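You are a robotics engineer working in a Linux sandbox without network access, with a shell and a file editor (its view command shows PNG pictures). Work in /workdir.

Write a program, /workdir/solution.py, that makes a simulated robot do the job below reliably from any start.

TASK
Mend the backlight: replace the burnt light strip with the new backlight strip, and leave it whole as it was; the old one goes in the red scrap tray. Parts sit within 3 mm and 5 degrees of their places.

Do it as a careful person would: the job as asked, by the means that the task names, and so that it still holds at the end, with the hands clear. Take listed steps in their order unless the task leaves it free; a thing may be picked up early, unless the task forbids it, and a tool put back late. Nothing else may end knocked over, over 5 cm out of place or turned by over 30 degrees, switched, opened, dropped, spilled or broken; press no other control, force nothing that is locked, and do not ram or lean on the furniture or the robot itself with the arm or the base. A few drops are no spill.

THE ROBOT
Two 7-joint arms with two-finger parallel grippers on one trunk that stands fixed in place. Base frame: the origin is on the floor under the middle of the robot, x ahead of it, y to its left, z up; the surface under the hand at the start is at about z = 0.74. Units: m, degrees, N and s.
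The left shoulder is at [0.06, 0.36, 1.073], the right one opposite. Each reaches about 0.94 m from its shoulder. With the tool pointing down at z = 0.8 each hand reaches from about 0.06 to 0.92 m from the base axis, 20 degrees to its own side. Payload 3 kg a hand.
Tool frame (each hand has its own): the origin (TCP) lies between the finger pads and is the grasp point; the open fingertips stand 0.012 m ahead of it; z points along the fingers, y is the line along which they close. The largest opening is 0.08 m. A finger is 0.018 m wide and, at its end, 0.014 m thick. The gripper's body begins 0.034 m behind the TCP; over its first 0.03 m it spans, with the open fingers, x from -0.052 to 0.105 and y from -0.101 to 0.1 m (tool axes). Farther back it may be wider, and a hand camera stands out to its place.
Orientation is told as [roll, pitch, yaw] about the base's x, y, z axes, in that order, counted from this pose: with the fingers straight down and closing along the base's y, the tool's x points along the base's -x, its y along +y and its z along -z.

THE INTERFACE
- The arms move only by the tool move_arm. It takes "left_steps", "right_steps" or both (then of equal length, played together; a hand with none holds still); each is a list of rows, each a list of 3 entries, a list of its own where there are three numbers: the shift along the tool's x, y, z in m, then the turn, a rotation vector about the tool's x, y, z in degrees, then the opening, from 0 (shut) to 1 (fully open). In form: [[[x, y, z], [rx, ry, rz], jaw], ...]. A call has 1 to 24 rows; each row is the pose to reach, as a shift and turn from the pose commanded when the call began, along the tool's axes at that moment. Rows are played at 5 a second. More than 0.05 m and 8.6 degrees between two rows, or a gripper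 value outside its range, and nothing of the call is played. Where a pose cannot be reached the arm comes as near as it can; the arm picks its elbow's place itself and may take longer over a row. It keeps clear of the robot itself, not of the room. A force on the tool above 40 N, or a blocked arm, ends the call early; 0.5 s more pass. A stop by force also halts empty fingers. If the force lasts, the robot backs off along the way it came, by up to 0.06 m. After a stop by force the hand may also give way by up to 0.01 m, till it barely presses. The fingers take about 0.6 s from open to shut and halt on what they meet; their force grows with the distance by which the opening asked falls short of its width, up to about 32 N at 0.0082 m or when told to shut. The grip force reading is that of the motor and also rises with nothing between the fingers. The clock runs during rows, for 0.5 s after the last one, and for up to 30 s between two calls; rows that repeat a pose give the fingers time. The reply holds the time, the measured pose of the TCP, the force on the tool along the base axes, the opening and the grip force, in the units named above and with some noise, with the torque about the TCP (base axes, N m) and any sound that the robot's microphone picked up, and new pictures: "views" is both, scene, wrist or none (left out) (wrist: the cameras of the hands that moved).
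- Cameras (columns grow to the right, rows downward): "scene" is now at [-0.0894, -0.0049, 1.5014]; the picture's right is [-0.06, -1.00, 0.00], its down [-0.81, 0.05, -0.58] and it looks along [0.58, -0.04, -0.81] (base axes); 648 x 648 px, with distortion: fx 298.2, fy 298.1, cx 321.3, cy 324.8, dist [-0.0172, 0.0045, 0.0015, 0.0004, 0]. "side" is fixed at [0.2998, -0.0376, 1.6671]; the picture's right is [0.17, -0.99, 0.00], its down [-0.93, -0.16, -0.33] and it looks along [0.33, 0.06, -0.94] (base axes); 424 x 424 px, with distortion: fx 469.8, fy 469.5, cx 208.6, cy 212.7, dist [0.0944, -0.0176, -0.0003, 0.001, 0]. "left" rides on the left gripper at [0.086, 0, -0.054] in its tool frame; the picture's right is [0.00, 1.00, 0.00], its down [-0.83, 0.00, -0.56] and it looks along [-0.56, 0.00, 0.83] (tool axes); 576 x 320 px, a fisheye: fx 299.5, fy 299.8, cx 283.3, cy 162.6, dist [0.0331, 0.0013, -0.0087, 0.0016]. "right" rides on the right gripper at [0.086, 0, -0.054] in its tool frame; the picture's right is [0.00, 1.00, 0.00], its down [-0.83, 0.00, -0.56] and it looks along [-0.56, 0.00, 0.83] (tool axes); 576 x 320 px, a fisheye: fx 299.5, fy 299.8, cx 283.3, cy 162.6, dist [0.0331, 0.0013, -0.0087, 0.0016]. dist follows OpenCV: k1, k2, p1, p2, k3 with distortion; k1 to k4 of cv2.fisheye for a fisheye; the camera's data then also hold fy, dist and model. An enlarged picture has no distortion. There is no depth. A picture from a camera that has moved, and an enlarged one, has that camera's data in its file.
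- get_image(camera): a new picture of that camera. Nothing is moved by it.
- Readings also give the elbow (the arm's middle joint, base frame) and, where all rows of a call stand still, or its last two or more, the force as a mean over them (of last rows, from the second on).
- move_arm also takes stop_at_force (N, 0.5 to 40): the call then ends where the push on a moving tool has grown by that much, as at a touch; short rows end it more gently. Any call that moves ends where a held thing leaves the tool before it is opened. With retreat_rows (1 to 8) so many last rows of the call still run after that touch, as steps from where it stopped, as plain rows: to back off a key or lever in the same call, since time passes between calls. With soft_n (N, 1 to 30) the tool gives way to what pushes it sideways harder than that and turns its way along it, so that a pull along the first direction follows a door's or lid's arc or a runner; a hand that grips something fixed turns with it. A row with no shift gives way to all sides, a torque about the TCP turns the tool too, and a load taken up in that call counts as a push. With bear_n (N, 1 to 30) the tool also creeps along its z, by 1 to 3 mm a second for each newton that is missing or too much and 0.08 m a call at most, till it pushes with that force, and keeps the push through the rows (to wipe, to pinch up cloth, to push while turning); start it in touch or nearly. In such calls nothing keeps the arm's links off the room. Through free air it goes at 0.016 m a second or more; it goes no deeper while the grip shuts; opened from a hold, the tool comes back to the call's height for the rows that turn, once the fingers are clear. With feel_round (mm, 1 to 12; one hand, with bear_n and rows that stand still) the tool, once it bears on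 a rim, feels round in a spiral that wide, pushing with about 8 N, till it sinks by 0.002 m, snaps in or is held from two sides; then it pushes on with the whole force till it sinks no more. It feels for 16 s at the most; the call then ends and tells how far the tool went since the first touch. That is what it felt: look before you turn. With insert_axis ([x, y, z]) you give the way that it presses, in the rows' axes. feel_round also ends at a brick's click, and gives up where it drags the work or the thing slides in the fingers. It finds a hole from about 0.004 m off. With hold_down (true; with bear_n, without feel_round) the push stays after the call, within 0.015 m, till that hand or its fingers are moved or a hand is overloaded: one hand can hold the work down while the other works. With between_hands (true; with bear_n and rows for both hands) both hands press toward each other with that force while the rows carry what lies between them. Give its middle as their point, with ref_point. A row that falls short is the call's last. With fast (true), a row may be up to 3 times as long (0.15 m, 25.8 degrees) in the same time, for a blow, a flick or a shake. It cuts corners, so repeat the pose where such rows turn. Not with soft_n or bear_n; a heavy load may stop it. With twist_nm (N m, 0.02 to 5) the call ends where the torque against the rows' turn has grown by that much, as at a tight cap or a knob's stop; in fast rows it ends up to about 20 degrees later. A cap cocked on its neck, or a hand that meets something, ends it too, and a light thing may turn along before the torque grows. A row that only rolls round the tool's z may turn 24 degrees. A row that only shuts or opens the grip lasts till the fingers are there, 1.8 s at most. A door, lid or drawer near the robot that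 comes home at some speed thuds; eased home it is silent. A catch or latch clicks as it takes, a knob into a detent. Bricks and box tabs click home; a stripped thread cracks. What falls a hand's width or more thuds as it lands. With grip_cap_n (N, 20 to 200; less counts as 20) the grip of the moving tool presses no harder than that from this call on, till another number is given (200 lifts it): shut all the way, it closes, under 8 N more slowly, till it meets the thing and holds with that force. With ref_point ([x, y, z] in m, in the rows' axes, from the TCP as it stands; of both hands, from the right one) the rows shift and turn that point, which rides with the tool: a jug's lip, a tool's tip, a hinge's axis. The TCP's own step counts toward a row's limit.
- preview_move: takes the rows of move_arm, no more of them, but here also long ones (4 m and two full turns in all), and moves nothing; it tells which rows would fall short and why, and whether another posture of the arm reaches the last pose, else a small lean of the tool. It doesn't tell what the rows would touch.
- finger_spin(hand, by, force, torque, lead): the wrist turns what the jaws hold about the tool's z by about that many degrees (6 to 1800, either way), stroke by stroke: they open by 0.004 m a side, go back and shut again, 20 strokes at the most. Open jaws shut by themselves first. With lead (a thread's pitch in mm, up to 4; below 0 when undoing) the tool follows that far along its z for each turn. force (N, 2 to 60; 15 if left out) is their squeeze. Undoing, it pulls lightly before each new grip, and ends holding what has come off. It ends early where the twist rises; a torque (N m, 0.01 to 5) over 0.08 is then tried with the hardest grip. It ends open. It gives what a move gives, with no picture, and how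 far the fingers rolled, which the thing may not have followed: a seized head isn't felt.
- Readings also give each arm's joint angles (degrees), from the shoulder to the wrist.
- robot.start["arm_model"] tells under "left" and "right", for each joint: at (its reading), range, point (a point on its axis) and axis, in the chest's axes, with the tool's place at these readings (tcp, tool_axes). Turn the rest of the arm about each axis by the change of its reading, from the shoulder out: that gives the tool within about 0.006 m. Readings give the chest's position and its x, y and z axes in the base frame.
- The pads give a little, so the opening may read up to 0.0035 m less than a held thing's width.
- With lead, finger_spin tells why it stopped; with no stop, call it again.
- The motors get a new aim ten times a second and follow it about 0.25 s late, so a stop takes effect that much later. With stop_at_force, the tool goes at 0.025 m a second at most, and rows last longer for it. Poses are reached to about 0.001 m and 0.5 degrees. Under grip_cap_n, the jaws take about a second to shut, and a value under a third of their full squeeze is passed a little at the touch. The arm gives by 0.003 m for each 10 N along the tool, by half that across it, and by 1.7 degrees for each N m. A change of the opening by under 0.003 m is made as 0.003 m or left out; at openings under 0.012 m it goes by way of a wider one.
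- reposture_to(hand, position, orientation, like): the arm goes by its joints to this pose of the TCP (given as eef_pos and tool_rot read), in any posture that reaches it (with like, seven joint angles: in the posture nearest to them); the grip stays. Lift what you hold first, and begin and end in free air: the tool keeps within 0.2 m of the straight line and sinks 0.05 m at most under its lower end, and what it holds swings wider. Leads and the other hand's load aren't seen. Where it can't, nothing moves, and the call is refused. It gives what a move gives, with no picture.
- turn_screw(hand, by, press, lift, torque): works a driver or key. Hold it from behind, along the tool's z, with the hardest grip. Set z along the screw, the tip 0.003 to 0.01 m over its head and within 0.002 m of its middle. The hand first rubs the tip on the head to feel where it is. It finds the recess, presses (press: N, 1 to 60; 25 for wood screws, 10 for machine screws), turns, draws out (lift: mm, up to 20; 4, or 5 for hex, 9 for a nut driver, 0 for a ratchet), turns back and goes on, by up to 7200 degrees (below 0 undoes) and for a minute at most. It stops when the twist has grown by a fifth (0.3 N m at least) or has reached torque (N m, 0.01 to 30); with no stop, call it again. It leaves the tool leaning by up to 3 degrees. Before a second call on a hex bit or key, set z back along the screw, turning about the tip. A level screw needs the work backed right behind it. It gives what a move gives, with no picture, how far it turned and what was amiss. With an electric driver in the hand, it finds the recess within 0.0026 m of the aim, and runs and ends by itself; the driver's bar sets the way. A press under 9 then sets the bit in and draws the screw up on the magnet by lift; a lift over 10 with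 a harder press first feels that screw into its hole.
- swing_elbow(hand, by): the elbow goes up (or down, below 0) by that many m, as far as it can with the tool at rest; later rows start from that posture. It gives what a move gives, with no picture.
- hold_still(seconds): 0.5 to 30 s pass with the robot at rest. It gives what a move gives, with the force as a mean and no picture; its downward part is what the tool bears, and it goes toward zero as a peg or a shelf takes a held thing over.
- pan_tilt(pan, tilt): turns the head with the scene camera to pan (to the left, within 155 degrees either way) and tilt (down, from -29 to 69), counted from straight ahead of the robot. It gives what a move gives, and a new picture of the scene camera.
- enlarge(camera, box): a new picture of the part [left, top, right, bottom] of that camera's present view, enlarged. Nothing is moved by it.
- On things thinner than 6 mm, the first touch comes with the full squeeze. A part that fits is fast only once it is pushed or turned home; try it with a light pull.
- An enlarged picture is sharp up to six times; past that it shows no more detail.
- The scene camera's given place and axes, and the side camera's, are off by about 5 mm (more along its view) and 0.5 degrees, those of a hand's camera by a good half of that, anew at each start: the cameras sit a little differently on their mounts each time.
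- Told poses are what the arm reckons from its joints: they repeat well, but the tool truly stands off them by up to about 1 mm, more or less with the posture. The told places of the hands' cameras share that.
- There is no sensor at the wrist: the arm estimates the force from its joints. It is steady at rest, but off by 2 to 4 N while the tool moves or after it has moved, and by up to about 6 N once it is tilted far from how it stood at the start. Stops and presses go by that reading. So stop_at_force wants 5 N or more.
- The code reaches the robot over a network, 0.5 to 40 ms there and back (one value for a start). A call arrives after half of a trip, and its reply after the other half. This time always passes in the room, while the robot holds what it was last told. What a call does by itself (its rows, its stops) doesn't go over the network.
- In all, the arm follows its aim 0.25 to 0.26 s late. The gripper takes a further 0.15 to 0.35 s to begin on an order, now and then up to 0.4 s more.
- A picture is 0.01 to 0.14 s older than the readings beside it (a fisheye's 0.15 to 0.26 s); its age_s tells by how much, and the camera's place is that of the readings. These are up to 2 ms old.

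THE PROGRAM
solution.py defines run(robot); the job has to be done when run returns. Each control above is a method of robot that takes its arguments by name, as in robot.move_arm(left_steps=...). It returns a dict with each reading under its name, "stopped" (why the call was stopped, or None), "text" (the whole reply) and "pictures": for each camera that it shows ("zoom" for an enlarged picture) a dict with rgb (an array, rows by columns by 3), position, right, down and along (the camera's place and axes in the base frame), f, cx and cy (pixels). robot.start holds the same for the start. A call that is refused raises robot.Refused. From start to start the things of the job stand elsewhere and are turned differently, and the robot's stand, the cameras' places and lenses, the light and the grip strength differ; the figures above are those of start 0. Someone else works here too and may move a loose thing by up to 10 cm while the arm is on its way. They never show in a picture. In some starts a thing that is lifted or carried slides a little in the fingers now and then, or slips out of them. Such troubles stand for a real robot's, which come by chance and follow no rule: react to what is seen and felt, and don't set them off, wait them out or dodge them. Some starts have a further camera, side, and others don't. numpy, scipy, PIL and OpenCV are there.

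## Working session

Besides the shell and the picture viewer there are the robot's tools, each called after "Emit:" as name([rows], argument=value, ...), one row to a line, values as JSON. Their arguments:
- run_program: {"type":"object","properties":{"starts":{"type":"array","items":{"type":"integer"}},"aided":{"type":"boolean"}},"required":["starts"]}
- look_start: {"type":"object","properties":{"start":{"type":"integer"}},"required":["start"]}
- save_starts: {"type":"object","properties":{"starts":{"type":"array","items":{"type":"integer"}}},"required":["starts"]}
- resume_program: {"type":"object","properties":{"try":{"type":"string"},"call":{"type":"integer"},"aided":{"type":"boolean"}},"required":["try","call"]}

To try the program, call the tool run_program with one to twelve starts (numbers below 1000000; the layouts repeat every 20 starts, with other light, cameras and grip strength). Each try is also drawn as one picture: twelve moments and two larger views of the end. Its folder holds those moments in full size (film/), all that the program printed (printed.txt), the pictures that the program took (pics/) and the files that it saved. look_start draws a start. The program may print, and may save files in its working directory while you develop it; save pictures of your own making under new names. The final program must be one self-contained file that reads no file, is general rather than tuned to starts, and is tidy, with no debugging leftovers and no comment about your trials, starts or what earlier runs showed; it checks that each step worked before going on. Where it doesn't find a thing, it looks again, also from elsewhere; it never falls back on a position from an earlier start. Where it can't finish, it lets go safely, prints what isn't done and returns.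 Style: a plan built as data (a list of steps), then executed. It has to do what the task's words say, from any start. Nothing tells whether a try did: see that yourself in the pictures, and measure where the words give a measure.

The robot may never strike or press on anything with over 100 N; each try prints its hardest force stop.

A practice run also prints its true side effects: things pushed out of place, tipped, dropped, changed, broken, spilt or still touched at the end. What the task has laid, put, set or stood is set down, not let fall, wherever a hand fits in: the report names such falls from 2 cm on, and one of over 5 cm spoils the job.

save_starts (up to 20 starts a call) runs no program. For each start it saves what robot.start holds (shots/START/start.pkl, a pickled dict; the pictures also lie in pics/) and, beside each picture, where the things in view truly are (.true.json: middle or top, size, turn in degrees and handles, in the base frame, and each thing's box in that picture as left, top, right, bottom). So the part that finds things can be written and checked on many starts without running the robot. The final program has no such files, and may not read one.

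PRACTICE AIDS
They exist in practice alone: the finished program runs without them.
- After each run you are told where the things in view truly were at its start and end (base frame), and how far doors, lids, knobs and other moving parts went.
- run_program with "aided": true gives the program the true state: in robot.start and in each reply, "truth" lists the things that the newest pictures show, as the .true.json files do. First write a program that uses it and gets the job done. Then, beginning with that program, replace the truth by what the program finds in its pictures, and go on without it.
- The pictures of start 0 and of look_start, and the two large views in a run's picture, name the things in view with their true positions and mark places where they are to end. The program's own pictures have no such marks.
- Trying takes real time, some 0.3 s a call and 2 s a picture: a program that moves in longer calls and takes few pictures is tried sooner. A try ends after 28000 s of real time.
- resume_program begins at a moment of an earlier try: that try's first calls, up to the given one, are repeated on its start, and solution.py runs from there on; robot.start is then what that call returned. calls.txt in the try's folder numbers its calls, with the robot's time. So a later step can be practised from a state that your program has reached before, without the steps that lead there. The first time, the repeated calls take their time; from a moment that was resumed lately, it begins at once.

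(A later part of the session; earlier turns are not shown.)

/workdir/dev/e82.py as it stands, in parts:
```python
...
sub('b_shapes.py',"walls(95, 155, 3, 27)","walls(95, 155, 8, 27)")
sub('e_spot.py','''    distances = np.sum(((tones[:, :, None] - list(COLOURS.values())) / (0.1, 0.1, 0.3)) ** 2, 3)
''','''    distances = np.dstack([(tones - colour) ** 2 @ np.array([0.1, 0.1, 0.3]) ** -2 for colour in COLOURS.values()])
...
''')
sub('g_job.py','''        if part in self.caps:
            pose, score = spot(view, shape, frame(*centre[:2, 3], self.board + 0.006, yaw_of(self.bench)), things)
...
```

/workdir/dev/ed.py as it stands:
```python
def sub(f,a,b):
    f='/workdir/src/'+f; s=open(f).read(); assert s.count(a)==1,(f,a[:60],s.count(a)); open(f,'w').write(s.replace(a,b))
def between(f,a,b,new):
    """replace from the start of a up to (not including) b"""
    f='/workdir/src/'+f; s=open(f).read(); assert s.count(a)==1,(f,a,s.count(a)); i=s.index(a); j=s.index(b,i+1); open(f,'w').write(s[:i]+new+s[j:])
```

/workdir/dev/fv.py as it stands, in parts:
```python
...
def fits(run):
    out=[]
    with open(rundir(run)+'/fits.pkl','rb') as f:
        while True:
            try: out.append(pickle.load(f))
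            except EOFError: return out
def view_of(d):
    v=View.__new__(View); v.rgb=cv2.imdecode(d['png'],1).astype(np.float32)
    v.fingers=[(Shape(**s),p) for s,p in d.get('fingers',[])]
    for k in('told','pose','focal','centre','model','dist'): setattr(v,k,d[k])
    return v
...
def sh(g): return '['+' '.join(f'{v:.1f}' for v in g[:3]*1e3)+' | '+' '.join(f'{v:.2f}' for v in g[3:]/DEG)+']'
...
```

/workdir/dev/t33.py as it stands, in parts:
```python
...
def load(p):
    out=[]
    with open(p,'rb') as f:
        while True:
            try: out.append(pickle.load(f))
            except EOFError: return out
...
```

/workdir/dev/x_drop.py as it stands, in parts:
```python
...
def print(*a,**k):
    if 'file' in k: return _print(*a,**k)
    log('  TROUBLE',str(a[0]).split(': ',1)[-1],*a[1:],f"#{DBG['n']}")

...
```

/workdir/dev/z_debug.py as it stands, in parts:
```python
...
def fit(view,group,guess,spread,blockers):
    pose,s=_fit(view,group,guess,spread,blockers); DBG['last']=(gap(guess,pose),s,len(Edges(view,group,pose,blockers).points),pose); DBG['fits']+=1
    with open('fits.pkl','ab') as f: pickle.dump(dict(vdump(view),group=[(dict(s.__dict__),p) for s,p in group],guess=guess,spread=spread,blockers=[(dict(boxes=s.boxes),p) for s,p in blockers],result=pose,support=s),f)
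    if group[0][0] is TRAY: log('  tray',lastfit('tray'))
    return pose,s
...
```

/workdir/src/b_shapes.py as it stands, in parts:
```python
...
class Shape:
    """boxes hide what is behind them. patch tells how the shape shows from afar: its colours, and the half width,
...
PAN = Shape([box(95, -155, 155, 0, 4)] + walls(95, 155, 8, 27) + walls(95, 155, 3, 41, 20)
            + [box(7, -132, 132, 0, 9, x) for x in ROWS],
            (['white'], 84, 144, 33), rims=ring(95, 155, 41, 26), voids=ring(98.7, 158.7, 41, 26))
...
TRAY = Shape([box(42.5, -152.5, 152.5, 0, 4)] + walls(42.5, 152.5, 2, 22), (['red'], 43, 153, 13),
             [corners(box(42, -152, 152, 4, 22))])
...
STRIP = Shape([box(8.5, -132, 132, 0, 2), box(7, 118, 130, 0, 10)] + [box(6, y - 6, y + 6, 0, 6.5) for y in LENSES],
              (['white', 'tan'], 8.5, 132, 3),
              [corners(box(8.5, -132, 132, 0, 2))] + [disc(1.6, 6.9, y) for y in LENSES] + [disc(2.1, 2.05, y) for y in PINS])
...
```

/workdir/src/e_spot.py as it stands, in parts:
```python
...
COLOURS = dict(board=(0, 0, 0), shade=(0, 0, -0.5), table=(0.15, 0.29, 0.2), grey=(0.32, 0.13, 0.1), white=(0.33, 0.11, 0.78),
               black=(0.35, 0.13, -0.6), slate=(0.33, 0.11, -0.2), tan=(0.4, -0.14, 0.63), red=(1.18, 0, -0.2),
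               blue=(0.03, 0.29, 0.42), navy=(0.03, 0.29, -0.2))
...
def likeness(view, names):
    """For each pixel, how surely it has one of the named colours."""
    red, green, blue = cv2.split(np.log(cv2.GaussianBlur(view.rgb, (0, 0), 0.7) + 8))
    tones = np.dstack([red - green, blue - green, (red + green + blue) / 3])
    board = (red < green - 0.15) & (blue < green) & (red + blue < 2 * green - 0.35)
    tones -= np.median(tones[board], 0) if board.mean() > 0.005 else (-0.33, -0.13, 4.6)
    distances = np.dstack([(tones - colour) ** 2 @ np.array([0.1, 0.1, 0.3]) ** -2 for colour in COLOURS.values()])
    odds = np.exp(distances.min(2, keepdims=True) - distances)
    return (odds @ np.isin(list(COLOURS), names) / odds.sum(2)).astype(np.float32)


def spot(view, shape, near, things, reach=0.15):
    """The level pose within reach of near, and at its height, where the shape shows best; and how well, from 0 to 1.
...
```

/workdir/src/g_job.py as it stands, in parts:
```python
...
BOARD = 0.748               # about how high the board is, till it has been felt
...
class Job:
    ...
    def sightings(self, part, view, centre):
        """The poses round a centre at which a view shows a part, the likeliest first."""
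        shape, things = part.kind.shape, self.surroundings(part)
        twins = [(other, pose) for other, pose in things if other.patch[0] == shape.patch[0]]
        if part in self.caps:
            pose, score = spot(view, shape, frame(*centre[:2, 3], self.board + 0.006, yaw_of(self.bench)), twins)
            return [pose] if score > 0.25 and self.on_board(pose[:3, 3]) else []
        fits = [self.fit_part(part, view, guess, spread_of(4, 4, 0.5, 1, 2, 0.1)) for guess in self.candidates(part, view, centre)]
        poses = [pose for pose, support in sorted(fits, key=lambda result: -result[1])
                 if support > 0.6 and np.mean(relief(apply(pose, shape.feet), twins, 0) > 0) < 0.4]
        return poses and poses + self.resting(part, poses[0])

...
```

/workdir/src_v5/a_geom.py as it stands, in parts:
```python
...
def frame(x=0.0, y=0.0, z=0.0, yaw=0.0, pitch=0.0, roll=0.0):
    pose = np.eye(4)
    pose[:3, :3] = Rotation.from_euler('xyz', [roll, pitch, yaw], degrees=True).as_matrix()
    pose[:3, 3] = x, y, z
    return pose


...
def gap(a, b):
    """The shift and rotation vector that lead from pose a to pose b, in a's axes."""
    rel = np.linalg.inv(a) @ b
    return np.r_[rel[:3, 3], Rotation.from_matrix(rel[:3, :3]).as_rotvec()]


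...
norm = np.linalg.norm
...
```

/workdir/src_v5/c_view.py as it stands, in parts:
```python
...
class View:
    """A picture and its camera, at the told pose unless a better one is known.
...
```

```bash
cd /workdir && python - <<'E'
import sys; sys.path.insert(0,'dev')
from ed import *
sub('g_job.py',"return [pose] if score > 0.25 and self.on_board","return [pose] if score > 0.32 and self.on_board")
E
cat > dev/t42.py <<'E'
"""replay logged fits with the present PAN"""
import sys; sys.path.insert(0,'/workdir/dev')
from fv import *
def fixs(s):
    b=s['boxes']
    return PAN if len(b)>8 and np.allclose(b[0],PAN.boxes[0]) else Shape(**s)
for run in sys.argv[1:]:
    D=[];out=''
    for k,d in enumerate(fits(run)):
        v=view_of(d)
        g=[(fixs(s),p) for s,p in d['group']]; b=[(fixs(s),p) for s,p in d['blockers']]
        p,s=fit(v,g,d['guess'],d['spread'],b)
        e=gap(d['result'],p); D.append((norm(e[:2])*1e3,s-d['support']))
        if norm(e[:3])>.0002 or s<d['support']-.05: out+=f" {k}:{sh(e)} {d['support']:.2f}->{s:.2f}"
    D=np.array(D); print(run,len(D),np.round(np.percentile(D[:,0],(50,90,100)),2),np.round(np.percentile(D[:,1],(0,10,50,90)),2),out[:600])
E
ls runs | grep 029 | tr '\n' ' '; (python dev/t42.py 29:19 29:20 & python dev/t42.py 29:21 29:23; wait)
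cat > dev/t43.py <<'E'
import sys; sys.path.insert(0,'/workdir/dev')
from fv import *
import resource,time
st=pickle.load(open('/workdir/shots/3/start.pkl','rb'))
print(resource.getrusage(0).ru_maxrss/1e3)
view=View(st['pictures']['scene']); t=time.time()
pan,s=spot(view,PAN,frame(0.6,0,BOARD),[],.5); print(s,time.time()-t,resource.getrusage(0).ru_maxrss/1e3)
r=spot(view,TRAY,pan@frame(yaw=90),[],.55); print(r[1],time.time()-t,resource.getrusage(0).ru_maxrss/1e3)
r=spot(view,STRIP,pan@frame(z=.01,yaw=90),[(PAN,pan)],.5); print(r[1],time.time()-t,resource.getrusage(0).ru_maxrss/1e3)
E
python dev/t43.py
```

```text
029_start1 029_start17 029_start21 029_start22 029_start23 029_start24 029_start25 029_start26 029_start27 029_start28 029_start29 029_start30 29:21 83 [0. 0. 0.] [0. 0. 0. 0.] 
29:23 129 [0. 0. 0.] [0. 0. 0. 0.] 
98.968
0.8625738831382248 3.290585517883301 262.796
0.8302864033312133 6.316195487976074 267.396
0.7579087273193795 10.222437143325806 267.396Traceback (most recent call last):
  File "/workdir/dev/t42.py", line 9, in <module>
    for k,d in enumerate(fits(run)):
                         ~~~~^^^^^
  File "/workdir/dev/fv.py", line 10, in fits
    with open(rundir(run)+'/fits.pkl','rb') as f:
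              ~~~~~~^^^^^
  File "/workdir/dev/fv.py", line 7, in rundir
    r,_,st=str(run).partition(':'); return glob.glob(f'/workdir/runs/{int(r):03d}_start{st or chr(42)}')[0]
                                           ~~~~~~~~~~~~~~~~~~~~~~~~~~~~~~~~~~~~~~~~~~~~~~~~~~~~~~~~~~~~~^^^
IndexError: list index out of range
```

```bash
cd /workdir && python - <<'E'
import sys; sys.path.insert(0,'dev')
from ed import *
sub('e_spot.py',"np.dstack([(tones - colour) ** 2 @ np.array([0.1, 0.1, 0.3]) ** -2 for colour in COLOURS.values()])","np.dstack([(tones - np.float32(colour)) ** 2 @ np.float32([100, 100, 11]) for colour in COLOURS.values()])")
sub('e_spot.py',"    return (odds @ np.isin(list(COLOURS), names) / odds.sum(2)).astype(np.float32)","    return odds @ np.isin(list(COLOURS), names) / odds.sum(2)")
E
python dev/t43.py; ./mkd.sh
```

```text
98.54
0.8618546529887362 3.674321174621582 208.18
0.830296182728624 6.818881511688232 214.244
0.7569186924194395 11.713038206100464 214.244
```

Emit:
run_program(starts=[31,32,33,34,35,36,37,38,39,40], aided=true)

```text
start 31: the program ran to its end; ended at 826 s after 629 calls; force stops 1, the hardest at 40 N; side effects: none; picture: runs/033_start31/film.png
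truly, at the start (base frame, m): new backlight strip middle [0.617, 0.135, 0.763], turned 0.0 degrees; framed diffuser middle [0.647, -0.09, 0.782], turned -90.0 degrees; long rim bar middle [0.556, -0.09, 0.786], turned -90.0 degrees; long rim bar middle [0.738, -0.09, 0.786], turned -90.0 degrees; short rim bar middle [0.647, 0.062, 0.786], turned -90.0 degrees; short rim bar middle [0.647, -0.241, 0.786], turned -90.0 degrees; backlight scrap top [0.617, 0.245, 0.752], turned -90.0 degrees; red scrap tray middle [0.617, 0.245, 0.759], turned -90.0 degrees; repair board middle [0.617, -0.12, 0.749], turned -90.0 degrees; backlight pan middle [0.647, -0.09, 0.768], turned -90.0 degrees
truly, at the end (base frame, m): new backlight strip middle [0.649, -0.09, 0.762], turned -90.0 degrees; framed diffuser middle [0.649, -0.09, 0.782], turned -90.0 degrees; long rim bar middle [0.558, -0.09, 0.786], turned -90.0 degrees; long rim bar middle [0.74, -0.09, 0.786], turned -90.0 degrees; short rim bar middle [0.649, 0.061, 0.786], turned -90.0 degrees; short rim bar middle [0.649, -0.241, 0.786], turned -90.0 degrees; burnt light strip middle [0.618, 0.244, 0.757], turned 0.0 degrees; backlight scrap top [0.617, 0.246, 0.752], turned -90.0 degrees; red scrap tray middle [0.617, 0.246, 0.759], turned -90.0 degrees; white lead plug middle [0.746, -0.643, 0.752], turned 0.0 degrees; repair board middle [0.617, -0.12, 0.749], turned -90.0 degrees; grey lead plug middle [0.734, -0.703, 0.752], turned -2.0 degrees; backlight pan middle [0.649, -0.09, 0.768], turned -90.0 degrees; yellow cloth middle [0.82, 0.484, 0.76], its own corners [[0.727, 0.554, 0.741], [0.762, 0.452, 0.741], [0.882, 0.389, 0.741], [0.813, 0.57, 0.758]], 22% lying open; lead board middle [0.84, -0.698,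 0.744], turned -90.0 degrees; grey lead middle [0.84, -0.703, 0.751]
Could not put in the near rim bar: the near rim bar is not where it was.

start 32: the program ran to its end; ended at 851 s after 678 calls; force stops 4, the hardest at 42 N; side effects: none; picture: runs/033_start32/film.png
truly, at the start (base frame, m): new backlight strip middle [0.517, 0.085, 0.763], turned 0.0 degrees; framed diffuser middle [0.547, -0.14, 0.782], turned -90.0 degrees; long rim bar middle [0.456, -0.14, 0.786], turned -90.0 degrees; long rim bar middle [0.638, -0.14, 0.786], turned -90.0 degrees; short rim bar middle [0.547, 0.011, 0.786], turned -90.0 degrees; short rim bar middle [0.547, -0.291, 0.786], turned -90.0 degrees; backlight scrap top [0.509, 0.172, 0.752], turned -98.0 degrees; leaflet middle [0.818, -0.254, 0.873], turned -88.0 degrees; red scrap tray middle [0.509, 0.172, 0.759], turned -98.0 degrees; repair board middle [0.517, -0.17, 0.749], turned -90.0 degrees; backlight pan middle [0.547, -0.14, 0.768], turned -90.0 degrees; white lead plug middle [0.646, -0.693, 0.752], turned 0.0 degrees
truly, at the end (base frame, m): new backlight strip middle [0.551, -0.14, 0.762], turned -90.0 degrees; framed diffuser middle [0.551, -0.14, 0.782], turned -90.0 degrees; long rim bar middle [0.46, -0.14, 0.786], turned -90.0 degrees; long rim bar middle [0.642, -0.14, 0.786], turned -90.0 degrees; short rim bar middle [0.551, 0.011, 0.786], turned -90.0 degrees; short rim bar middle [0.551, -0.291, 0.786], turned -90.0 degrees; burnt light strip middle [0.51, 0.17, 0.757], turned -8.0 degrees; backlight scrap top [0.509, 0.172, 0.752], turned -98.0 degrees; red scrap tray middle [0.509, 0.172, 0.759], turned -98.0 degrees; white lead plug middle [0.646, -0.693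, 0.752], turned 0.0 degrees; repair board middle [0.518, -0.17, 0.749], turned -90.0 degrees; grey lead plug middle [0.633, -0.753, 0.752], turned -2.0 degrees; backlight pan middle [0.551, -0.14, 0.768], turned -90.0 degrees; white lead middle [0.74, -0.693, 0.751]; yellow cloth middle [0.72, 0.434, 0.76], its own corners [[0.627, 0.503, 0.741], [0.662, 0.402, 0.741], [0.783, 0.339, 0.741], [0.713, 0.52, 0.758]], 22% lying open; leaflet middle [0.818, -0.254, 0.873], turned -88.0 degrees

start 33: the program ran to its end; ended at 782 s after 602 calls; force stops 1, the hardest at 40 N; side effects: none; picture: runs/033_start33/film.png
truly, at the start (base frame, m): new backlight strip middle [0.517, 0.085, 0.763], turned 0.0 degrees; framed diffuser middle [0.547, -0.14, 0.782], turned -90.0 degrees; long rim bar middle [0.456, -0.14, 0.786], turned -90.0 degrees; long rim bar middle [0.638, -0.14, 0.786], turned -90.0 degrees; short rim bar middle [0.547, 0.011, 0.786], turned -90.0 degrees; short rim bar middle [0.547, -0.291, 0.786], turned -90.0 degrees; backlight scrap top [0.517, 0.195, 0.752], turned -90.0 degrees; red scrap tray middle [0.517, 0.195, 0.759], turned -90.0 degrees; repair board middle [0.517, -0.17, 0.749], turned -90.0 degrees; backlight pan middle [0.547, -0.14, 0.768], turned -90.0 degrees; leaflet middle [0.827, -0.112, 0.873], turned -81.0 degrees; white lead plug middle [0.646, -0.693, 0.752], turned 0.0 degrees
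truly, at the end (base frame, m): new backlight strip middle [0.548, -0.142, 0.762], turned -90.0 degrees; framed diffuser middle [0.549, -0.143, 0.782], turned -90.0 degrees; long rim bar middle [0.458, -0.142, 0.786], turned -90.0 degrees; long rim bar middle [0.64, -0.143, 0.786], turned -90.0 degrees; short rim bar middle [0.55, 0.009, 0.786], turned -90.0 degrees; short rim bar middle [0.548, -0.294, 0.786], turned -91.0 degrees; burnt light strip middle [0.518, 0.193, 0.757], turned 0.0 degrees; backlight scrap top [0.517, 0.195, 0.752], turned -90.0 degrees; red scrap tray middle [0.517, 0.195, 0.759], turned -90.0 degrees; white lead plug middle [0.646, -0.693, 0.752], turned 0.0 degrees; repair board middle [0.517, -0.17, 0.749], turned -90.0 degrees; grey lead plug middle [0.633, -0.753, 0.752], turned -2.0 degrees; yellow cloth middle [0.72, 0.434, 0.76], its own corners [[0.627, 0.503, 0.741], [0.662, 0.402, 0.741], [0.783, 0.339, 0.741], [0.713, 0.52, 0.758]], 22% lying open; backlight pan middle [0.549, -0.143, 0.768], turned -90.0 degrees; blue lead plug middle [0.603, -0.808, 0.752], turned -4.0 degrees; lead board middle [0.74, -0.748, 0.744], turned -90.0 degrees

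start 34: the program ran to its end; ended at 809 s after 625 calls; force stops 0; side effects: none; picture: runs/033_start34/film.png
truly, at the start (base frame, m): new backlight strip middle [0.617, 0.035, 0.763], turned 0.0 degrees; framed diffuser middle [0.647, -0.19, 0.782], turned -90.0 degrees; long rim bar middle [0.556, -0.19, 0.786], turned -90.0 degrees; long rim bar middle [0.738, -0.19, 0.786], turned -90.0 degrees; short rim bar middle [0.647, -0.038, 0.786], turned -90.0 degrees; short rim bar middle [0.647, -0.341, 0.786], turned -90.0 degrees; backlight scrap top [0.617, 0.145, 0.752], turned -90.0 degrees; red scrap tray middle [0.617, 0.145, 0.759], turned -90.0 degrees; repair board middle [0.617, -0.22, 0.749], turned -90.0 degrees; backlight pan middle [0.647, -0.19, 0.768], turned -90.0 degrees; leaflet middle [0.92, -0.137, 0.873], turned -92.0 degrees
truly, at the end (base frame, m): new backlight strip middle [0.647, -0.193, 0.762], turned -90.0 degrees; framed diffuser middle [0.647, -0.193, 0.782], turned -90.0 degrees; long rim bar middle [0.556, -0.193, 0.786], turned -90.0 degrees; long rim bar middle [0.739, -0.193, 0.786], turned -90.0 degrees; short rim bar middle [0.648, -0.042, 0.786], turned -90.0 degrees; short rim bar middle [0.647, -0.344, 0.786], turned -90.0 degrees; burnt light strip middle [0.618, 0.144, 0.757], turned 0.0 degrees; backlight scrap top [0.617, 0.145, 0.752], turned -90.0 degrees; red scrap tray middle [0.617, 0.145, 0.759], turned -90.0 degrees; white lead plug middle [0.746, -0.743, 0.752], turned 0.0 degrees; repair board middle [0.617, -0.22, 0.749], turned -90.0 degrees; grey lead plug middle [0.734, -0.803, 0.752], turned -2.0 degrees; yellow cloth middle [0.82, 0.384, 0.76], its own corners [[0.727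, 0.454, 0.741], [0.762, 0.352, 0.741], [0.882, 0.289, 0.741], [0.813, 0.47, 0.758]], 22% lying open; backlight pan middle [0.647, -0.193, 0.768], turned -90.0 degrees; lead board middle [0.84, -0.798, 0.744], turned -90.0 degrees; grey lead middle [0.84, -0.803, 0.751]
Could not take off the near rim bar: stopped in row 5 (right hand): the held thing left the tool; the commanded pose is now the measured one.

start 35: the program ran to its end; ended at 1059 s after 674 calls; force stops 6, the hardest at 56 N; side effects: backlight pan on the floor; backlight strip2 on the floor; backlight pin4 on the floor; backlight pin5 on the floor; backlight diffuser on the floor; backlight rim0 on the floor; picture: runs/033_start35/film.png
truly, at the start (base frame, m): new backlight strip middle [0.467, 0.185, 0.763], turned 0.0 degrees; framed diffuser middle [0.497, -0.04, 0.782], turned -90.0 degrees; long rim bar middle [0.406, -0.04, 0.786], turned -90.0 degrees; long rim bar middle [0.588, -0.04, 0.786], turned -90.0 degrees; short rim bar middle [0.497, 0.111, 0.786], turned -90.0 degrees; short rim bar middle [0.497, -0.191, 0.786], turned -90.0 degrees; backlight scrap top [0.467, 0.295, 0.752], turned -90.0 degrees; leaflet middle [0.781, -0.105, 0.873], turned -81.0 degrees; backlight pan middle [0.497, -0.04, 0.768], turned -90.0 degrees; repair board middle [0.467, -0.07, 0.749], turned -90.0 degrees; red scrap tray middle [0.467, 0.295, 0.759], turned -90.0 degrees; yellow cloth middle [0.67, 0.534, 0.76], its own corners [[0.577, 0.604, 0.741], [0.612, 0.502, 0.741], [0.732, 0.439, 0.741], [0.663, 0.62, 0.758]], 22% lying open
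truly, at the end (base frame, m): new backlight strip middle [0.306, 0.004, 0.04], turned -90.0 degrees; framed diffuser middle [0.312, 0.004, 0.059], turned -90.0 degrees; long rim bar middle [0.223, -0.174, 0.006], turned -105.0 degrees; long rim bar middle [0.4, 0.004, 0.037], turned -90.0 degrees; short rim bar middle [0.202, 0.035, 0.006], turned -19.0 degrees; short rim bar middle [0.391, -0.43, 0.754], turned 0.0 degrees; burnt light strip middle [0.469, 0.294, 0.757], turned 0.0 degrees; backlight scrap top [0.467, 0.295, 0.752], turned -90.0 degrees; red scrap tray middle [0.467, 0.295, 0.759], turned -90.0 degrees; white lead plug middle [0.596, -0.593, 0.752], turned 0.0 degrees; repair board middle [0.467, -0.07, 0.749], turned -90.0 degrees; grey lead plug middle [0.584, -0.653, 0.752], turned -2.0 degrees; yellow cloth middle [0.67, 0.534, 0.76], its own corners [[0.577, 0.604, 0.741], [0.612, 0.502, 0.741], [0.732, 0.439, 0.741], [0.663, 0.62, 0.758]], 22% lying open; white lead middle [0.69, -0.593, 0.751]; blue lead plug middle [0.554, -0.708, 0.752], turned -4.0 degrees; lead board middle [0.69, -0.648, 0.744], turned -90.0 degrees
Could not put in the far rim bar: the pan is not where it was.
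Could not put in the far rim bar: stopped in row 2 (right hand): the force on the tool passed its limit at 45 N (the readings are from after the stop); the commanded pose is now the measured one.
Could not put in the far rim bar: stopped in row 2 (right hand): the force on the tool passed its limit at 49 N (the readings are from after the stop); the commanded pose is now the measured one.
Could not put in the far rim bar: stopped in row 2 (right hand): the force on the tool passed its limit at 46 N (the readings are from after the stop); the commanded pose is now the measured one.
Could not put in the far rim bar: stopped in row 3 (right hand): the force on the tool passed its limit at 56 N (the readings are from after the stop); the commanded pose is now the measured one.
Could not put in the far rim bar: the far rim bar is not where it was.
Could not put in the far rim bar: the far rim bar is not to be seen.
Could not put in the far rim bar: the far rim bar is not to be seen.
Not done: put in the far rim bar; put in the near rim bar; put in the left rim bar; put in the right rim bar; look the backlight over

start 36: the program ran to its end; ended at 815 s after 652 calls; force stops 1, the hardest at 40 N; side effects: none; picture: runs/033_start36/film.png
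truly, at the start (base frame, m): new backlight strip middle [0.567, 0.085, 0.763], turned 0.0 degrees; framed diffuser middle [0.597, -0.14, 0.782], turned -90.0 degrees; long rim bar middle [0.506, -0.14, 0.786], turned -90.0 degrees; long rim bar middle [0.688, -0.14, 0.786], turned -90.0 degrees; short rim bar middle [0.597, 0.011, 0.786], turned -90.0 degrees; short rim bar middle [0.597, -0.291, 0.786], turned -90.0 degrees; backlight scrap top [0.567, 0.195, 0.752], turned -90.0 degrees; red scrap tray middle [0.567, 0.195, 0.759], turned -90.0 degrees; yellow cloth middle [0.77, 0.434, 0.76], its own corners [[0.677, 0.503, 0.741], [0.712, 0.402, 0.741], [0.833, 0.339, 0.741], [0.763, 0.52, 0.758]], 22% lying open; repair board middle [0.567, -0.17, 0.749], turned -90.0 degrees; backlight pan middle [0.597, -0.14, 0.768], turned -90.0 degrees; leaflet middle [0.859, -0.193, 0.873], turned -94.0 degrees
truly, at the end (base frame, m): new backlight strip middle [0.601, -0.143, 0.762], turned -90.0 degrees; framed diffuser middle [0.601, -0.143, 0.782], turned -90.0 degrees; long rim bar middle [0.509, -0.144, 0.786], turned -90.0 degrees; long rim bar middle [0.692, -0.142, 0.786], turned -89.0 degrees; short rim bar middle [0.6, 0.008, 0.786], turned -90.0 degrees; short rim bar middle [0.602, -0.294, 0.786], turned -90.0 degrees; burnt light strip middle [0.568, 0.194, 0.757], turned 1.0 degrees; backlight scrap top [0.567, 0.194, 0.752], turned -90.0 degrees; red scrap tray middle [0.567, 0.194, 0.759], turned -90.0 degrees; white lead plug middle [0.696, -0.693, 0.752], turned 0.0 degrees; repair board middle [0.567, -0.17, 0.749], turned -90.0 degrees; grey lead plug middle [0.683, -0.753, 0.752], turned -2.0 degrees; yellow cloth middle [0.77, 0.434, 0.76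], its own corners [[0.677, 0.503, 0.741], [0.712, 0.402, 0.741], [0.833, 0.339, 0.741], [0.763, 0.52, 0.758]], 22% lying open; backlight pan middle [0.601, -0.143, 0.768], turned -90.0 degrees; leaflet middle [0.859, -0.193, 0.873], turned -94.0 degrees; lead board middle [0.79, -0.748, 0.744], turned -90.0 degrees

start 37: the program ran to its end; ended at 770 s after 608 calls; force stops 0; side effects: none; picture: runs/033_start37/film.png
truly, at the start (base frame, m): new backlight strip middle [0.467, 0.185, 0.763], turned 0.0 degrees; framed diffuser middle [0.497, -0.04, 0.782], turned -90.0 degrees; long rim bar middle [0.406, -0.04, 0.786], turned -90.0 degrees; long rim bar middle [0.588, -0.04, 0.786], turned -90.0 degrees; short rim bar middle [0.497, 0.111, 0.786], turned -90.0 degrees; short rim bar middle [0.497, -0.191, 0.786], turned -90.0 degrees; backlight scrap top [0.467, 0.295, 0.752], turned -90.0 degrees; red scrap tray middle [0.467, 0.295, 0.759], turned -90.0 degrees; leaflet middle [0.773, -0.146, 0.873], turned -83.0 degrees; backlight pan middle [0.497, -0.04, 0.768], turned -90.0 degrees; repair board middle [0.467, -0.07, 0.749], turned -90.0 degrees; white lead plug middle [0.596, -0.593, 0.752], turned 0.0 degrees; white lead middle [0.69, -0.593, 0.751]; yellow cloth middle [0.67, 0.534, 0.76], its own corners [[0.577, 0.604, 0.741], [0.612, 0.502, 0.741], [0.732, 0.439, 0.741], [0.663, 0.62, 0.758]], 22% lying open; white lead plug middle [0.784, -0.593, 0.752], turned 179.0 degrees; grey lead plug middle [0.584, -0.653, 0.752], turned -2.0 degrees
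truly, at the end (base frame, m): new backlight strip middle [0.498, -0.041, 0.762], turned -90.0 degrees; framed diffuser middle [0.498, -0.041, 0.782], turned -90.0 degrees; long rim bar middle [0.407, -0.041, 0.786], turned -90.0 degrees; long rim bar middle [0.589, -0.041, 0.786], turned -90.0 degrees; short rim bar middle [0.497, 0.11, 0.786], turned -90.0 degrees; short rim bar middle [0.498, -0.192, 0.786], turned -90.0 degrees; burnt light strip middle [0.465, 0.294, 0.757], turned 0.0 degrees; backlight scrap top [0.467, 0.295, 0.752], turned -90.0 degrees; red scrap tray middle [0.467, 0.295, 0.759], turned -90.0 degrees; white lead plug middle [0.596, -0.593, 0.752], turned 0.0 degrees; repair board middle [0.467, -0.07, 0.749], turned -90.0 degrees; grey lead plug middle [0.584, -0.653, 0.752], turned -2.0 degrees; white lead middle [0.69, -0.593, 0.751]; yellow cloth middle [0.67, 0.534, 0.76], its own corners [[0.577, 0.604, 0.741], [0.612, 0.502, 0.741], [0.732, 0.439, 0.741], [0.663, 0.62, 0.758]], 22% lying open; backlight pan middle [0.498, -0.041, 0.768], turned -90.0 degrees; leaflet middle [0.773, -0.146, 0.873], turned -83.0 degrees

start 38: the program ran to its end; ended at 802 s after 619 calls; force stops 2, the hardest at 40 N; side effects: none; picture: runs/033_start38/film.png
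truly, at the start (base frame, m): new backlight strip middle [0.517, 0.085, 0.763], turned 0.0 degrees; framed diffuser middle [0.547, -0.14, 0.782], turned -90.0 degrees; long rim bar middle [0.456, -0.14, 0.786], turned -90.0 degrees; long rim bar middle [0.638, -0.14, 0.786], turned -90.0 degrees; short rim bar middle [0.547, 0.011, 0.786], turned -90.0 degrees; short rim bar middle [0.547, -0.291, 0.786], turned -90.0 degrees; backlight scrap top [0.517, 0.195, 0.752], turned -90.0 degrees; repair board middle [0.517, -0.17, 0.749], turned -90.0 degrees; red scrap tray middle [0.517, 0.195, 0.759], turned -90.0 degrees; backlight pan middle [0.547, -0.14, 0.768], turned -90.0 degrees
truly, at the end (base frame, m): new backlight strip middle [0.548, -0.141, 0.762], turned -90.0 degrees; framed diffuser middle [0.548, -0.142, 0.782], turned -90.0 degrees; long rim bar middle [0.457, -0.141, 0.786], turned -90.0 degrees; long rim bar middle [0.639, -0.142, 0.786], turned -90.0 degrees; short rim bar middle [0.548, 0.01, 0.786], turned -90.0 degrees; short rim bar middle [0.547, -0.293, 0.786], turned -90.0 degrees; burnt light strip middle [0.516, 0.194, 0.757], turned 0.0 degrees; backlight scrap top [0.517, 0.195, 0.752], turned -90.0 degrees; red scrap tray middle [0.517, 0.195, 0.759], turned -90.0 degrees; white lead plug middle [0.646, -0.693, 0.752], turned 0.0 degrees; repair board middle [0.517, -0.17, 0.749], turned -90.0 degrees; grey lead plug middle [0.634, -0.753, 0.752], turned -2.0 degrees; yellow cloth middle [0.72, 0.434, 0.76], its own corners [[0.627, 0.504, 0.741], [0.662, 0.402, 0.741], [0.782, 0.339, 0.741], [0.713, 0.52, 0.758]], 22% lying open; backlight pan middle [0.548, -0.141, 0.768], turned -90.0 degrees; white lead middle [0.74, -0.693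, 0.751]; blue lead plug middle [0.604, -0.808, 0.752], turned -4.0 degrees

start 39: the program ran to its end; ended at 823 s after 655 calls; force stops 3, the hardest at 40 N; side effects: none; picture: runs/033_start39/film.png
truly, at the start (base frame, m): new backlight strip middle [0.517, 0.085, 0.763], turned 0.0 degrees; framed diffuser middle [0.547, -0.14, 0.782], turned -90.0 degrees; long rim bar middle [0.456, -0.14, 0.786], turned -90.0 degrees; long rim bar middle [0.638, -0.14, 0.786], turned -90.0 degrees; short rim bar middle [0.547, 0.011, 0.786], turned -90.0 degrees; short rim bar middle [0.547, -0.291, 0.786], turned -90.0 degrees; backlight scrap top [0.517, 0.195, 0.752], turned -90.0 degrees; repair board middle [0.517, -0.17, 0.749], turned -90.0 degrees; backlight pan middle [0.547, -0.14, 0.768], turned -90.0 degrees; red scrap tray middle [0.517, 0.195, 0.759], turned -90.0 degrees; yellow cloth middle [0.72, 0.434, 0.76], its own corners [[0.627, 0.504, 0.741], [0.662, 0.402, 0.741], [0.782, 0.339, 0.741], [0.713, 0.52, 0.758]], 22% lying open; leaflet middle [0.844, -0.1, 0.873], turned -80.0 degrees
truly, at the end (base frame, m): new backlight strip middle [0.549, -0.142, 0.762], turned -90.0 degrees; framed diffuser middle [0.55, -0.142, 0.782], turned -90.0 degrees; long rim bar middle [0.458, -0.142, 0.786], turned -90.0 degrees; long rim bar middle [0.641, -0.142, 0.786], turned -90.0 degrees; short rim bar middle [0.549, 0.009, 0.786], turned -90.0 degrees; short rim bar middle [0.55, -0.293, 0.786], turned -90.0 degrees; burnt light strip middle [0.518, 0.193, 0.757], turned 0.0 degrees; backlight scrap top [0.517, 0.195, 0.752], turned -90.0 degrees; red scrap tray middle [0.517, 0.195, 0.759], turned -90.0 degrees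; white lead plug middle [0.646, -0.693, 0.752], turned 0.0 degrees; repair board middle [0.517, -0.17, 0.749], turned -90.0 degrees; grey lead plug middle [0.634, -0.753, 0.752], turned -2.0 degrees; yellow cloth middle [0.72, 0.434, 0.76], its own corners [[0.627, 0.504, 0.741], [0.662, 0.402, 0.741], [0.782, 0.339, 0.741], [0.713, 0.52, 0.758]], 22% lying open; backlight pan middle [0.55, -0.142, 0.768], turned -90.0 degrees; lead board middle [0.74, -0.748, 0.744], turned -90.0 degrees; grey lead middle [0.74, -0.753, 0.751]
Could not put in the right support pin: the right support pin is not between the fingers.

start 40: the program ran to its end; ended at 1606 s after 920 calls; force stops 5, the hardest at 41 N; side effects: backlight pan tipped; backlight pan on the floor; backlight strip0 on the floor; backlight strip2 on the floor; backlight strip1 on the floor; backlight pin0 on the floor; picture: runs/033_start40/film.png
truly, at the start (base frame, m): new backlight strip middle [0.617, 0.085, 0.763], turned 0.0 degrees; framed diffuser middle [0.647, -0.14, 0.782], turned -90.0 degrees; long rim bar middle [0.556, -0.14, 0.786], turned -90.0 degrees; long rim bar middle [0.738, -0.14, 0.786], turned -90.0 degrees; short rim bar middle [0.647, 0.011, 0.786], turned -90.0 degrees; short rim bar middle [0.647, -0.291, 0.786], turned -90.0 degrees; backlight scrap top [0.617, 0.195, 0.752], turned -90.0 degrees; red scrap tray middle [0.617, 0.195, 0.759], turned -90.0 degrees; repair board middle [0.617, -0.17, 0.749], turned -90.0 degrees; backlight pan middle [0.647, -0.14, 0.768], turned -90.0 degrees
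truly, at the end (base frame, m): new backlight strip middle [0.024, -0.49, 0.027], turned 9.0 degrees; framed diffuser middle [0.025, -0.49, 0.008], turned 8.0 degrees; long rim bar middle [0.306, -0.286, 0.006], turned -91.0 degrees; long rim bar middle [0.038, -0.58, 0.006], turned 8.0 degrees; short rim bar middle [0.39, -0.079, 0.006], turned 134.0 degrees; short rim bar middle [0.538, -0.53, 0.754], turned 0.0 degrees; burnt light strip middle [0.612, 0.193, 0.757], turned 1.0 degrees; backlight scrap top [0.611, 0.196, 0.752], turned -90.0 degrees; red scrap tray middle [0.611, 0.196, 0.759], turned -90.0 degrees; white lead plug middle [0.746, -0.693, 0.752], turned 0.0 degrees; repair board middle [0.613, -0.17, 0.749], turned -90.0 degrees; grey lead plug middle [0.733, -0.753, 0.752], turned -2.0 degrees; yellow cloth middle [0.82, 0.434, 0.76], its own corners [[0.727, 0.503, 0.741], [0.762, 0.402, 0.741], [0.883, 0.339, 0.741], [0.813, 0.52, 0.758]], 22% lying open; white lead middle [0.84, -0.693, 0.751]; blue lead plug middle [0.703, -0.808, 0.752], turned -4.0 degrees; leaflet middle [0.908, -0.096, 0.873], turned -92.0 degrees
Could not put in the right support pin: the right support pin is not between the fingers.
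Could not put in the far rim bar: the pan is not where it was.
Could not put in the far rim bar: the pan is not to be seen.
Could not put in the far rim bar: the far rim bar is not to be seen.
Could not put in the far rim bar: the far rim bar is not to be seen.
Could not put in the far rim bar: the far rim bar is not to be seen.
Could not put in the far rim bar: the far rim bar is not to be seen.
Could not put in the far rim bar: the far rim bar is not to be seen.
Could not put in the far rim bar: the far rim bar is not to be seen.
Not done: put in the far rim bar; put in the near rim bar; put in the left rim bar; put in the right rim bar; look the backlight over
```

```bash
cd /workdir; python lg.py 33 | cut -c1-900; for s in 35 40; do echo "#### $s"; awk '/== put_in diffuser/{p=1} p' runs/033_start$s/log.txt | head -32 | cut -c1-200; done
```

```text
##### runs/033_start31
 | surve  | calib r | calib l | find_  | -rrb | -lrb | -nrb | -frb <#201 40Nl> | -d | find_  <ROW 0 > | -lsp | -rsp | scrap bs | +ns t0.1 | +rsp t3.4 | +lsp t3.9 | +d t0.6 | +frb t1.5 | +nrb <ends do not show > <is not where it was. #498 > <G [([-150,-221,0],0)> <TRUE [-150, -220, 0] h 12 yaw -90.0 tilt 0 > <GRIP [0.0 -0.0 0.0 | -0.00 0.00 0.00] low -1.6 > t1.8 | +lrb t1.5 | +rrb t1.4 | finis  END 825.7 
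##### runs/033_start32
 | surve  | calib r | calib l | find_  | -rrb | -lrb | -nrb <#165 40Nl> | -frb | -d | find_  <ROW 0 > | -lsp | -rsp | scrap bs | +ns t0.1 | +rsp t3.9 | +lsp t3.6 | +d t0.2 | +frb t0.2 <#513 40Nr> t1.3 | +nrb t3.0 <#565 40Nr> t1.5 <#577 40Nr> t9.1 t2.5 | +lrb t1.3 | +rrb t1.3 | finis  END 851.2 
##### runs/033_start33
 | surve  | calib r | calib l | find_  | -rrb | -lrb | -nrb | -frb <#213 40Nl> | -d | find_  <ROW 0 > | -lsp | -rsp | scrap bs | +ns t-0.1 | +rsp t3.6 | +lsp t4.4 | +d t0.7 | +frb t1.2 | +nrb t1.8 | +lrb t1.6 | +rrb t1.8 | finis  END 782.3 
##### runs/033_start34
 | surve  | calib r | calib l | find_  | -rrb | -lrb | -nrb <#169 left the tool> <stopped in row 5 (right hand): held thing left tool; commanded pose is #169> <G [([-145,-142,-1],0)> <TRUE [-144, -142, -1] h 12 yaw -90.0 tilt 0 > <GRIP [0.0 0.0 0.0 | -0.00 -0.00 0.00] low -1.1 > | -frb | -d | find_  <ROW 0 > | -lsp | -rsp | scrap bs | +ns t0.2 | +rsp t4.2 | +lsp t4.1 | +d t0.7 | +frb t1.5 | +nrb t1.6 | +lrb t2.0 | +rrb t1.6 | finis  END 809.3 
##### runs/033_start35
 | surve  | calib r | calib l | find_  | -rrb | -lrb | -nrb | -frb | -d <#219 40Nr> | find_  <ROW 0 > | -lsp | -rsp | scrap bs | +ns t0.1 | +rsp t3.6 | +lsp t2.7 | +d t0.1 | +frb t1.8 <#483 40Nr> <## MOVED backlight pan [2. 1. 7.] -90.0 > <## MOVED backlight pan [-16. -1. 1.] -90.0 > <pan is not where it was. #490 > <## MOVED backlight pan [-234. -25. -14.] -90.0 > <#493 thud, thud> <#496 40Nr> <stopped in row 2 (right hand): force on tool passed its limit at 45 N  #496> <#502 40Nr> <stopped in row 2 (right hand): force on tool passed its limit at 49 N  #502> <#508 40Nr> <stopped in row 2 (right hand): force on tool passed its limit at 46 N  #508> <#514 40Nr> <stopped in row 3 (right hand): force on tool passed its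 limit at 56 N  #514> <G [([-170,-31,0],0)> <TRUE [-317, -28, -131] h 20 yaw -90.0 tilt 84 > <#528 thud, thud, thud> <is not where it was. #531 > <TRUE [-100, 40, -719] h 15 ya
##### runs/033_start36
 | surve  | calib r | calib l | find_  | -rrb | -lrb | -nrb <#177 40Nl> | -frb | -d | find_  <ROW 0 > | -lsp | -rsp | scrap bs | +ns t-0.2 | +rsp t1.6 | +lsp t4.0 | +d t12.8 t8.1 t0.5 | +frb t2.0 | +nrb t10.1 t3.4 | +lrb t1.7 | +rrb t1.9 | finis  END 815.0 
##### runs/033_start37
 | surve  | calib r | calib l | find_  | -rrb | -lrb | -nrb | -frb | -d | find_  <ROW 0 > | -lsp | -rsp | scrap bs | +ns t-0.1 | +rsp t6.7 t7.1 t3.5 | +lsp t2.2 | +d t-0.2 | +frb t1.9 | +nrb t2.0 | +lrb t1.5 | +rrb t2.0 | finis  END 769.8 
##### runs/033_start38
 | surve  | calib r | calib l | find_  | -rrb | -lrb <#126 40Nr> | -nrb | -frb <#223 40Nl> | -d | find_  <ROW 0 > | -lsp | -rsp | scrap bs | +ns t0.0 | +rsp t4.4 | +lsp t4.1 | +d t0.4 | +frb t1.3 | +nrb t1.2 | +lrb t2.0 | +rrb t1.6 | finis  END 801.5 
##### runs/033_start39
 | surve  | calib r | calib l | find_  | -rrb | -lrb | -nrb | -frb <#218 40Nl> | -d | find_  <ROW 0 > | -lsp | -rsp | scrap bs | +ns t0.5 | +rsp <is not between fingers. #403 > <G [([-102,-281,6],0)])> <TRUE [-98, -281, -1] h 16 yaw -79.0 tilt 0 > <GRIP [0.0 0.0 0.0 | 0.00 -0.00 -0.00] low -2.0 > <#420 40Nr> <#431 40Nr> t2.5 | +lsp t3.3 | +d t0.0 | +frb t2.1 | +nrb t1.7 | +lrb t2.0 | +rrb t1.5 | finis  END 823.4 
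##### runs/033_start40
 | surve  | calib r | calib l | find_  | -rrb | -lrb | -nrb | -frb <#225 40Nl> | -d | find_  <ROW 0 > | -lsp | -rsp | scrap bs | +ns t0.3 | +rsp <is not between fingers. #408 > <G [([-104,-182,6],0)])> <TRUE [-101, -182, 0] h 16 yaw -88.0 tilt 0 > <GRIP [0.0 -0.0 0.0 | 0.00 0.00 -0.00] low -2.0 > <#423 40Nr> <#434 40Nr> <#435 40Nr> t6.3 t1.3 | +lsp t4.9 | +d t0.5 | +frb t0.2 <#571 40Nr> <## MOVED backlight pan [3. 0. 9.] -90.0 > <## MOVED backlight pan [-16. 0. 0.] -90.0 > <pan is not where it was. #577 > <## MOVED backlight pan [-251. -28. -22.] -90.0 > <#580 thud, thud> <#587 thud, thud> <#588 thud> <pan is not to be seen. #621 > <TRUE [-340, -147, -748] h 12 yaw -91.0 tilt 180 > <is not to be seen. #654 > <STOCK > <G [([-108,-391,0],0)> <TRUE [-107, -390, 0] h 12 yaw 0.0 tilt 0 > <G [([101,2,41],-3)> <TRUE [-257, 61, -748] h 12 yaw 134.0 tilt 90 > <TRUE [-340, -147, -748] h 12 yaw -91
#### 35
== put_in diffuser #419 t=549.6
  pan r #425 f50 [0.4 -0.9 -0.3 | -0.00 0.00 0.11] s=0.97/116 
  part #429 f51 [-0.7 -0.6 -0.4 | -0.13 0.12 -0.23] s=0.77/135 T(1,1,-0 yaw 0 tilt 0) w=24.0
  hold #436 f50 [0.0 -0.1 0.1 | 0.00 0.00 0.00] T(1,0,-2 yaw 0 tilt 1) w=3.6 
  hold #439 f50 [0.0 -0.1 0.1 | 0.00 0.00 0.00] T(0,1,-3 yaw 0 tilt 1) w=3.6 
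  touch [0.5 0.7 0.1 | 0.10 -0.10 0.11] F=-2
  home [0.5 0.7 0.1 | 0.10 -0.10 0.11] F=-2
  let go z=27.1
  felt -0.2
== put_in far rim bar #449 t=590.7
  pan r #453 f52 [0.1 0.3 -0.2 | 0.01 0.01 -0.03] s=1.00/83 
  part #457 f53 [0.4 -2.1 -0.0 | 0.00 -0.00 -0.25] s=0.87/70 T(-0,3,-1 yaw 0 tilt 0) w=24.0
  hold #464 f54 [-0.2 0.3 -0.1 | -1.28 -0.00 0.06] T(0,3,-1 yaw 1 tilt 0) w=11.6 
  hold #467 f56 [-0.2 0.3 -0.0 | -1.20 -0.00 -0.04] T(1,3,-4 yaw 0 tilt 1) w=11.6 
  pan r #467 f58 [-0.1 -0.0 0.3 | 0.01 0.01 0.21] s=1.00/25 T(0,1,-1 yaw 0 tilt 0)
  touch [0.6 0.9 1.8 | -0.30 -0.10 0.09] F=-1
  #483 t=626.1 stopped in row 2 (right hand): the force on the tool passed its limit at 43 N (the readings are from after the stop); the commanded pose is now the measured one
  miss [1.6 0.8 0.2 | -0.20 -0.60 -0.02] F=4
  ## MOVED backlight pan [2. 1. 7.] -90.0
  #484 t=627.1 heard: snap
  hold #486 f59 [-0.4 0.3 -0.0 | -1.47 -0.01 -0.13] T(0,3,-2 yaw 0 tilt 4) w=11.7 
  ## MOVED backlight pan [-16.  -1.   1.] -90.0
  hold #490 f61 [-0.6 0.3 -0.0 | -1.78 -0.02 -0.22] T(1,3,-2 yaw 0 tilt 6) w=12.0 
  pan r #490 f63 [-0.4 -0.0 0.0 | 0.00 0.00 0.05] s=0.00/25 T(-11,1,-1 yaw 0 tilt 6)
  TROUBLE the pan is not where it was. #490
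  ## MOVED backlight pan [-234.  -25.  -14.] -90.0
  #493 t=636.7 heard: thud, thud
  hold #495 f64 [-1.1 0.3 -0.3 | -0.13 -0.04 -0.24] T(1,4,-4 yaw 1 tilt 22) w=14.1 
  #496 t=638.7 stopped in row 2 (right hand): the force on the tool passed its limit at 45 N (the readings are from after the stop); the commanded pose is now the measured one
  TROUBLE stopped in row 2 (right hand): the force on the tool passed its limit at 45 N (the readings are from after the stop); the commanded pose is now the measured one. #496
  hold #501 f66 [-1.5 0.2 -5.4 | -1.00 -0.05 -0.06] T(2,3,-2 yaw 0 tilt 25) w=13.8 
  #502 t=643.9 stopped in row 2 (right hand): the force on the tool passed its limit at 49 N (the readings are from after the stop); the commanded pose is now the measured one
#### 40
== put_in diffuser #506 t=662.8
  pan r #512 f52 [0.1 0.5 -0.0 | -0.00 0.00 0.28] s=0.94/96 
  part #516 f53 [-0.5 0.6 -0.2 | -0.03 0.00 0.09] s=1.00/98 T(1,1,-0 yaw 0 tilt 0) w=24.1
  hold #523 f52 [0.0 0.2 -0.5 | 0.00 0.00 0.00] T(0,-0,-3 yaw -0 tilt 1) w=3.6 
  hold #526 f52 [0.0 0.2 -0.5 | 0.00 0.00 0.00] T(0,0,-4 yaw 0 tilt 1) w=3.6 
  touch [0.4 -0.0 0.5 | -0.10 -0.50 0.10] F=-1
  home [0.4 -0.0 0.5 | -0.10 -0.50 0.10] F=-1
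  let go z=27.2
  felt -0.1
== put_in far rim bar #536 t=703.2
  pan r #540 f54 [-0.0 0.2 0.3 | 0.00 -0.00 0.06] s=0.99/84 
  part #544 f55 [0.2 -1.0 -0.0 | 0.01 -0.00 -0.13] s=0.81/74 T(-1,3,-0 yaw 0 tilt 0) w=23.9
  hold #551 f56 [-0.2 0.4 -0.4 | -0.76 -0.01 0.22] T(-0,2,-0 yaw 0 tilt 0) w=11.8 
  hold #554 f58 [-0.1 0.4 -0.4 | -0.60 -0.00 0.16] T(0,3,-2 yaw 0 tilt 1) w=11.8 
  pan r #554 f60 [-0.0 -0.0 0.3 | 0.01 0.01 0.20] s=1.00/25 T(-0,0,-1 yaw 0 tilt 0)
  touch [0.4 0.3 0.2 | -0.30 -0.20 -0.20] F=-0
  #571 t=741.1 stopped in row 2 (right hand): the force on the tool passed its limit at 41 N (the readings are from after the stop); the commanded pose is now the measured one
  miss [2.1 0.9 -0.0 | 0.10 -0.71 -0.11] F=3
  ## MOVED backlight pan [3. 0. 9.] -90.0
  #572 t=742.2 heard: snap
  hold #574 f61 [-0.4 0.4 -0.5 | -0.34 -0.01 -0.02] T(0,2,-1 yaw 0 tilt 5) w=12.0 
  ## MOVED backlight pan [-16.   0.   0.] -90.0
  hold #577 f63 [-0.6 0.4 -0.6 | -0.20 -0.02 -0.09] T(1,2,-2 yaw -0 tilt 5) w=12.0 
  pan r #577 f65 [-0.0 -0.0 0.0 | 0.00 0.00 0.00] s=0.00/25 T(-11,2,-0 yaw 0 tilt 5)
  TROUBLE the pan is not where it was. #577
  ## MOVED backlight pan [-251.  -28.  -22.] -90.0
  #580 t=751.5 heard: thud, thud
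  hold #582 f66 [-1.1 0.4 -0.7 | 0.95 -0.04 -0.16] T(1,3,-4 yaw 0 tilt 20) w=13.9 
  let go z=40.7
  #587 t=757.7 heard: thud, thud
  #588 t=759.4 heard: thud
  pan r #590 f68 [-9.2 -0.0 -0.0 | -0.00 0.00 0.30] s=0.34/86 
```

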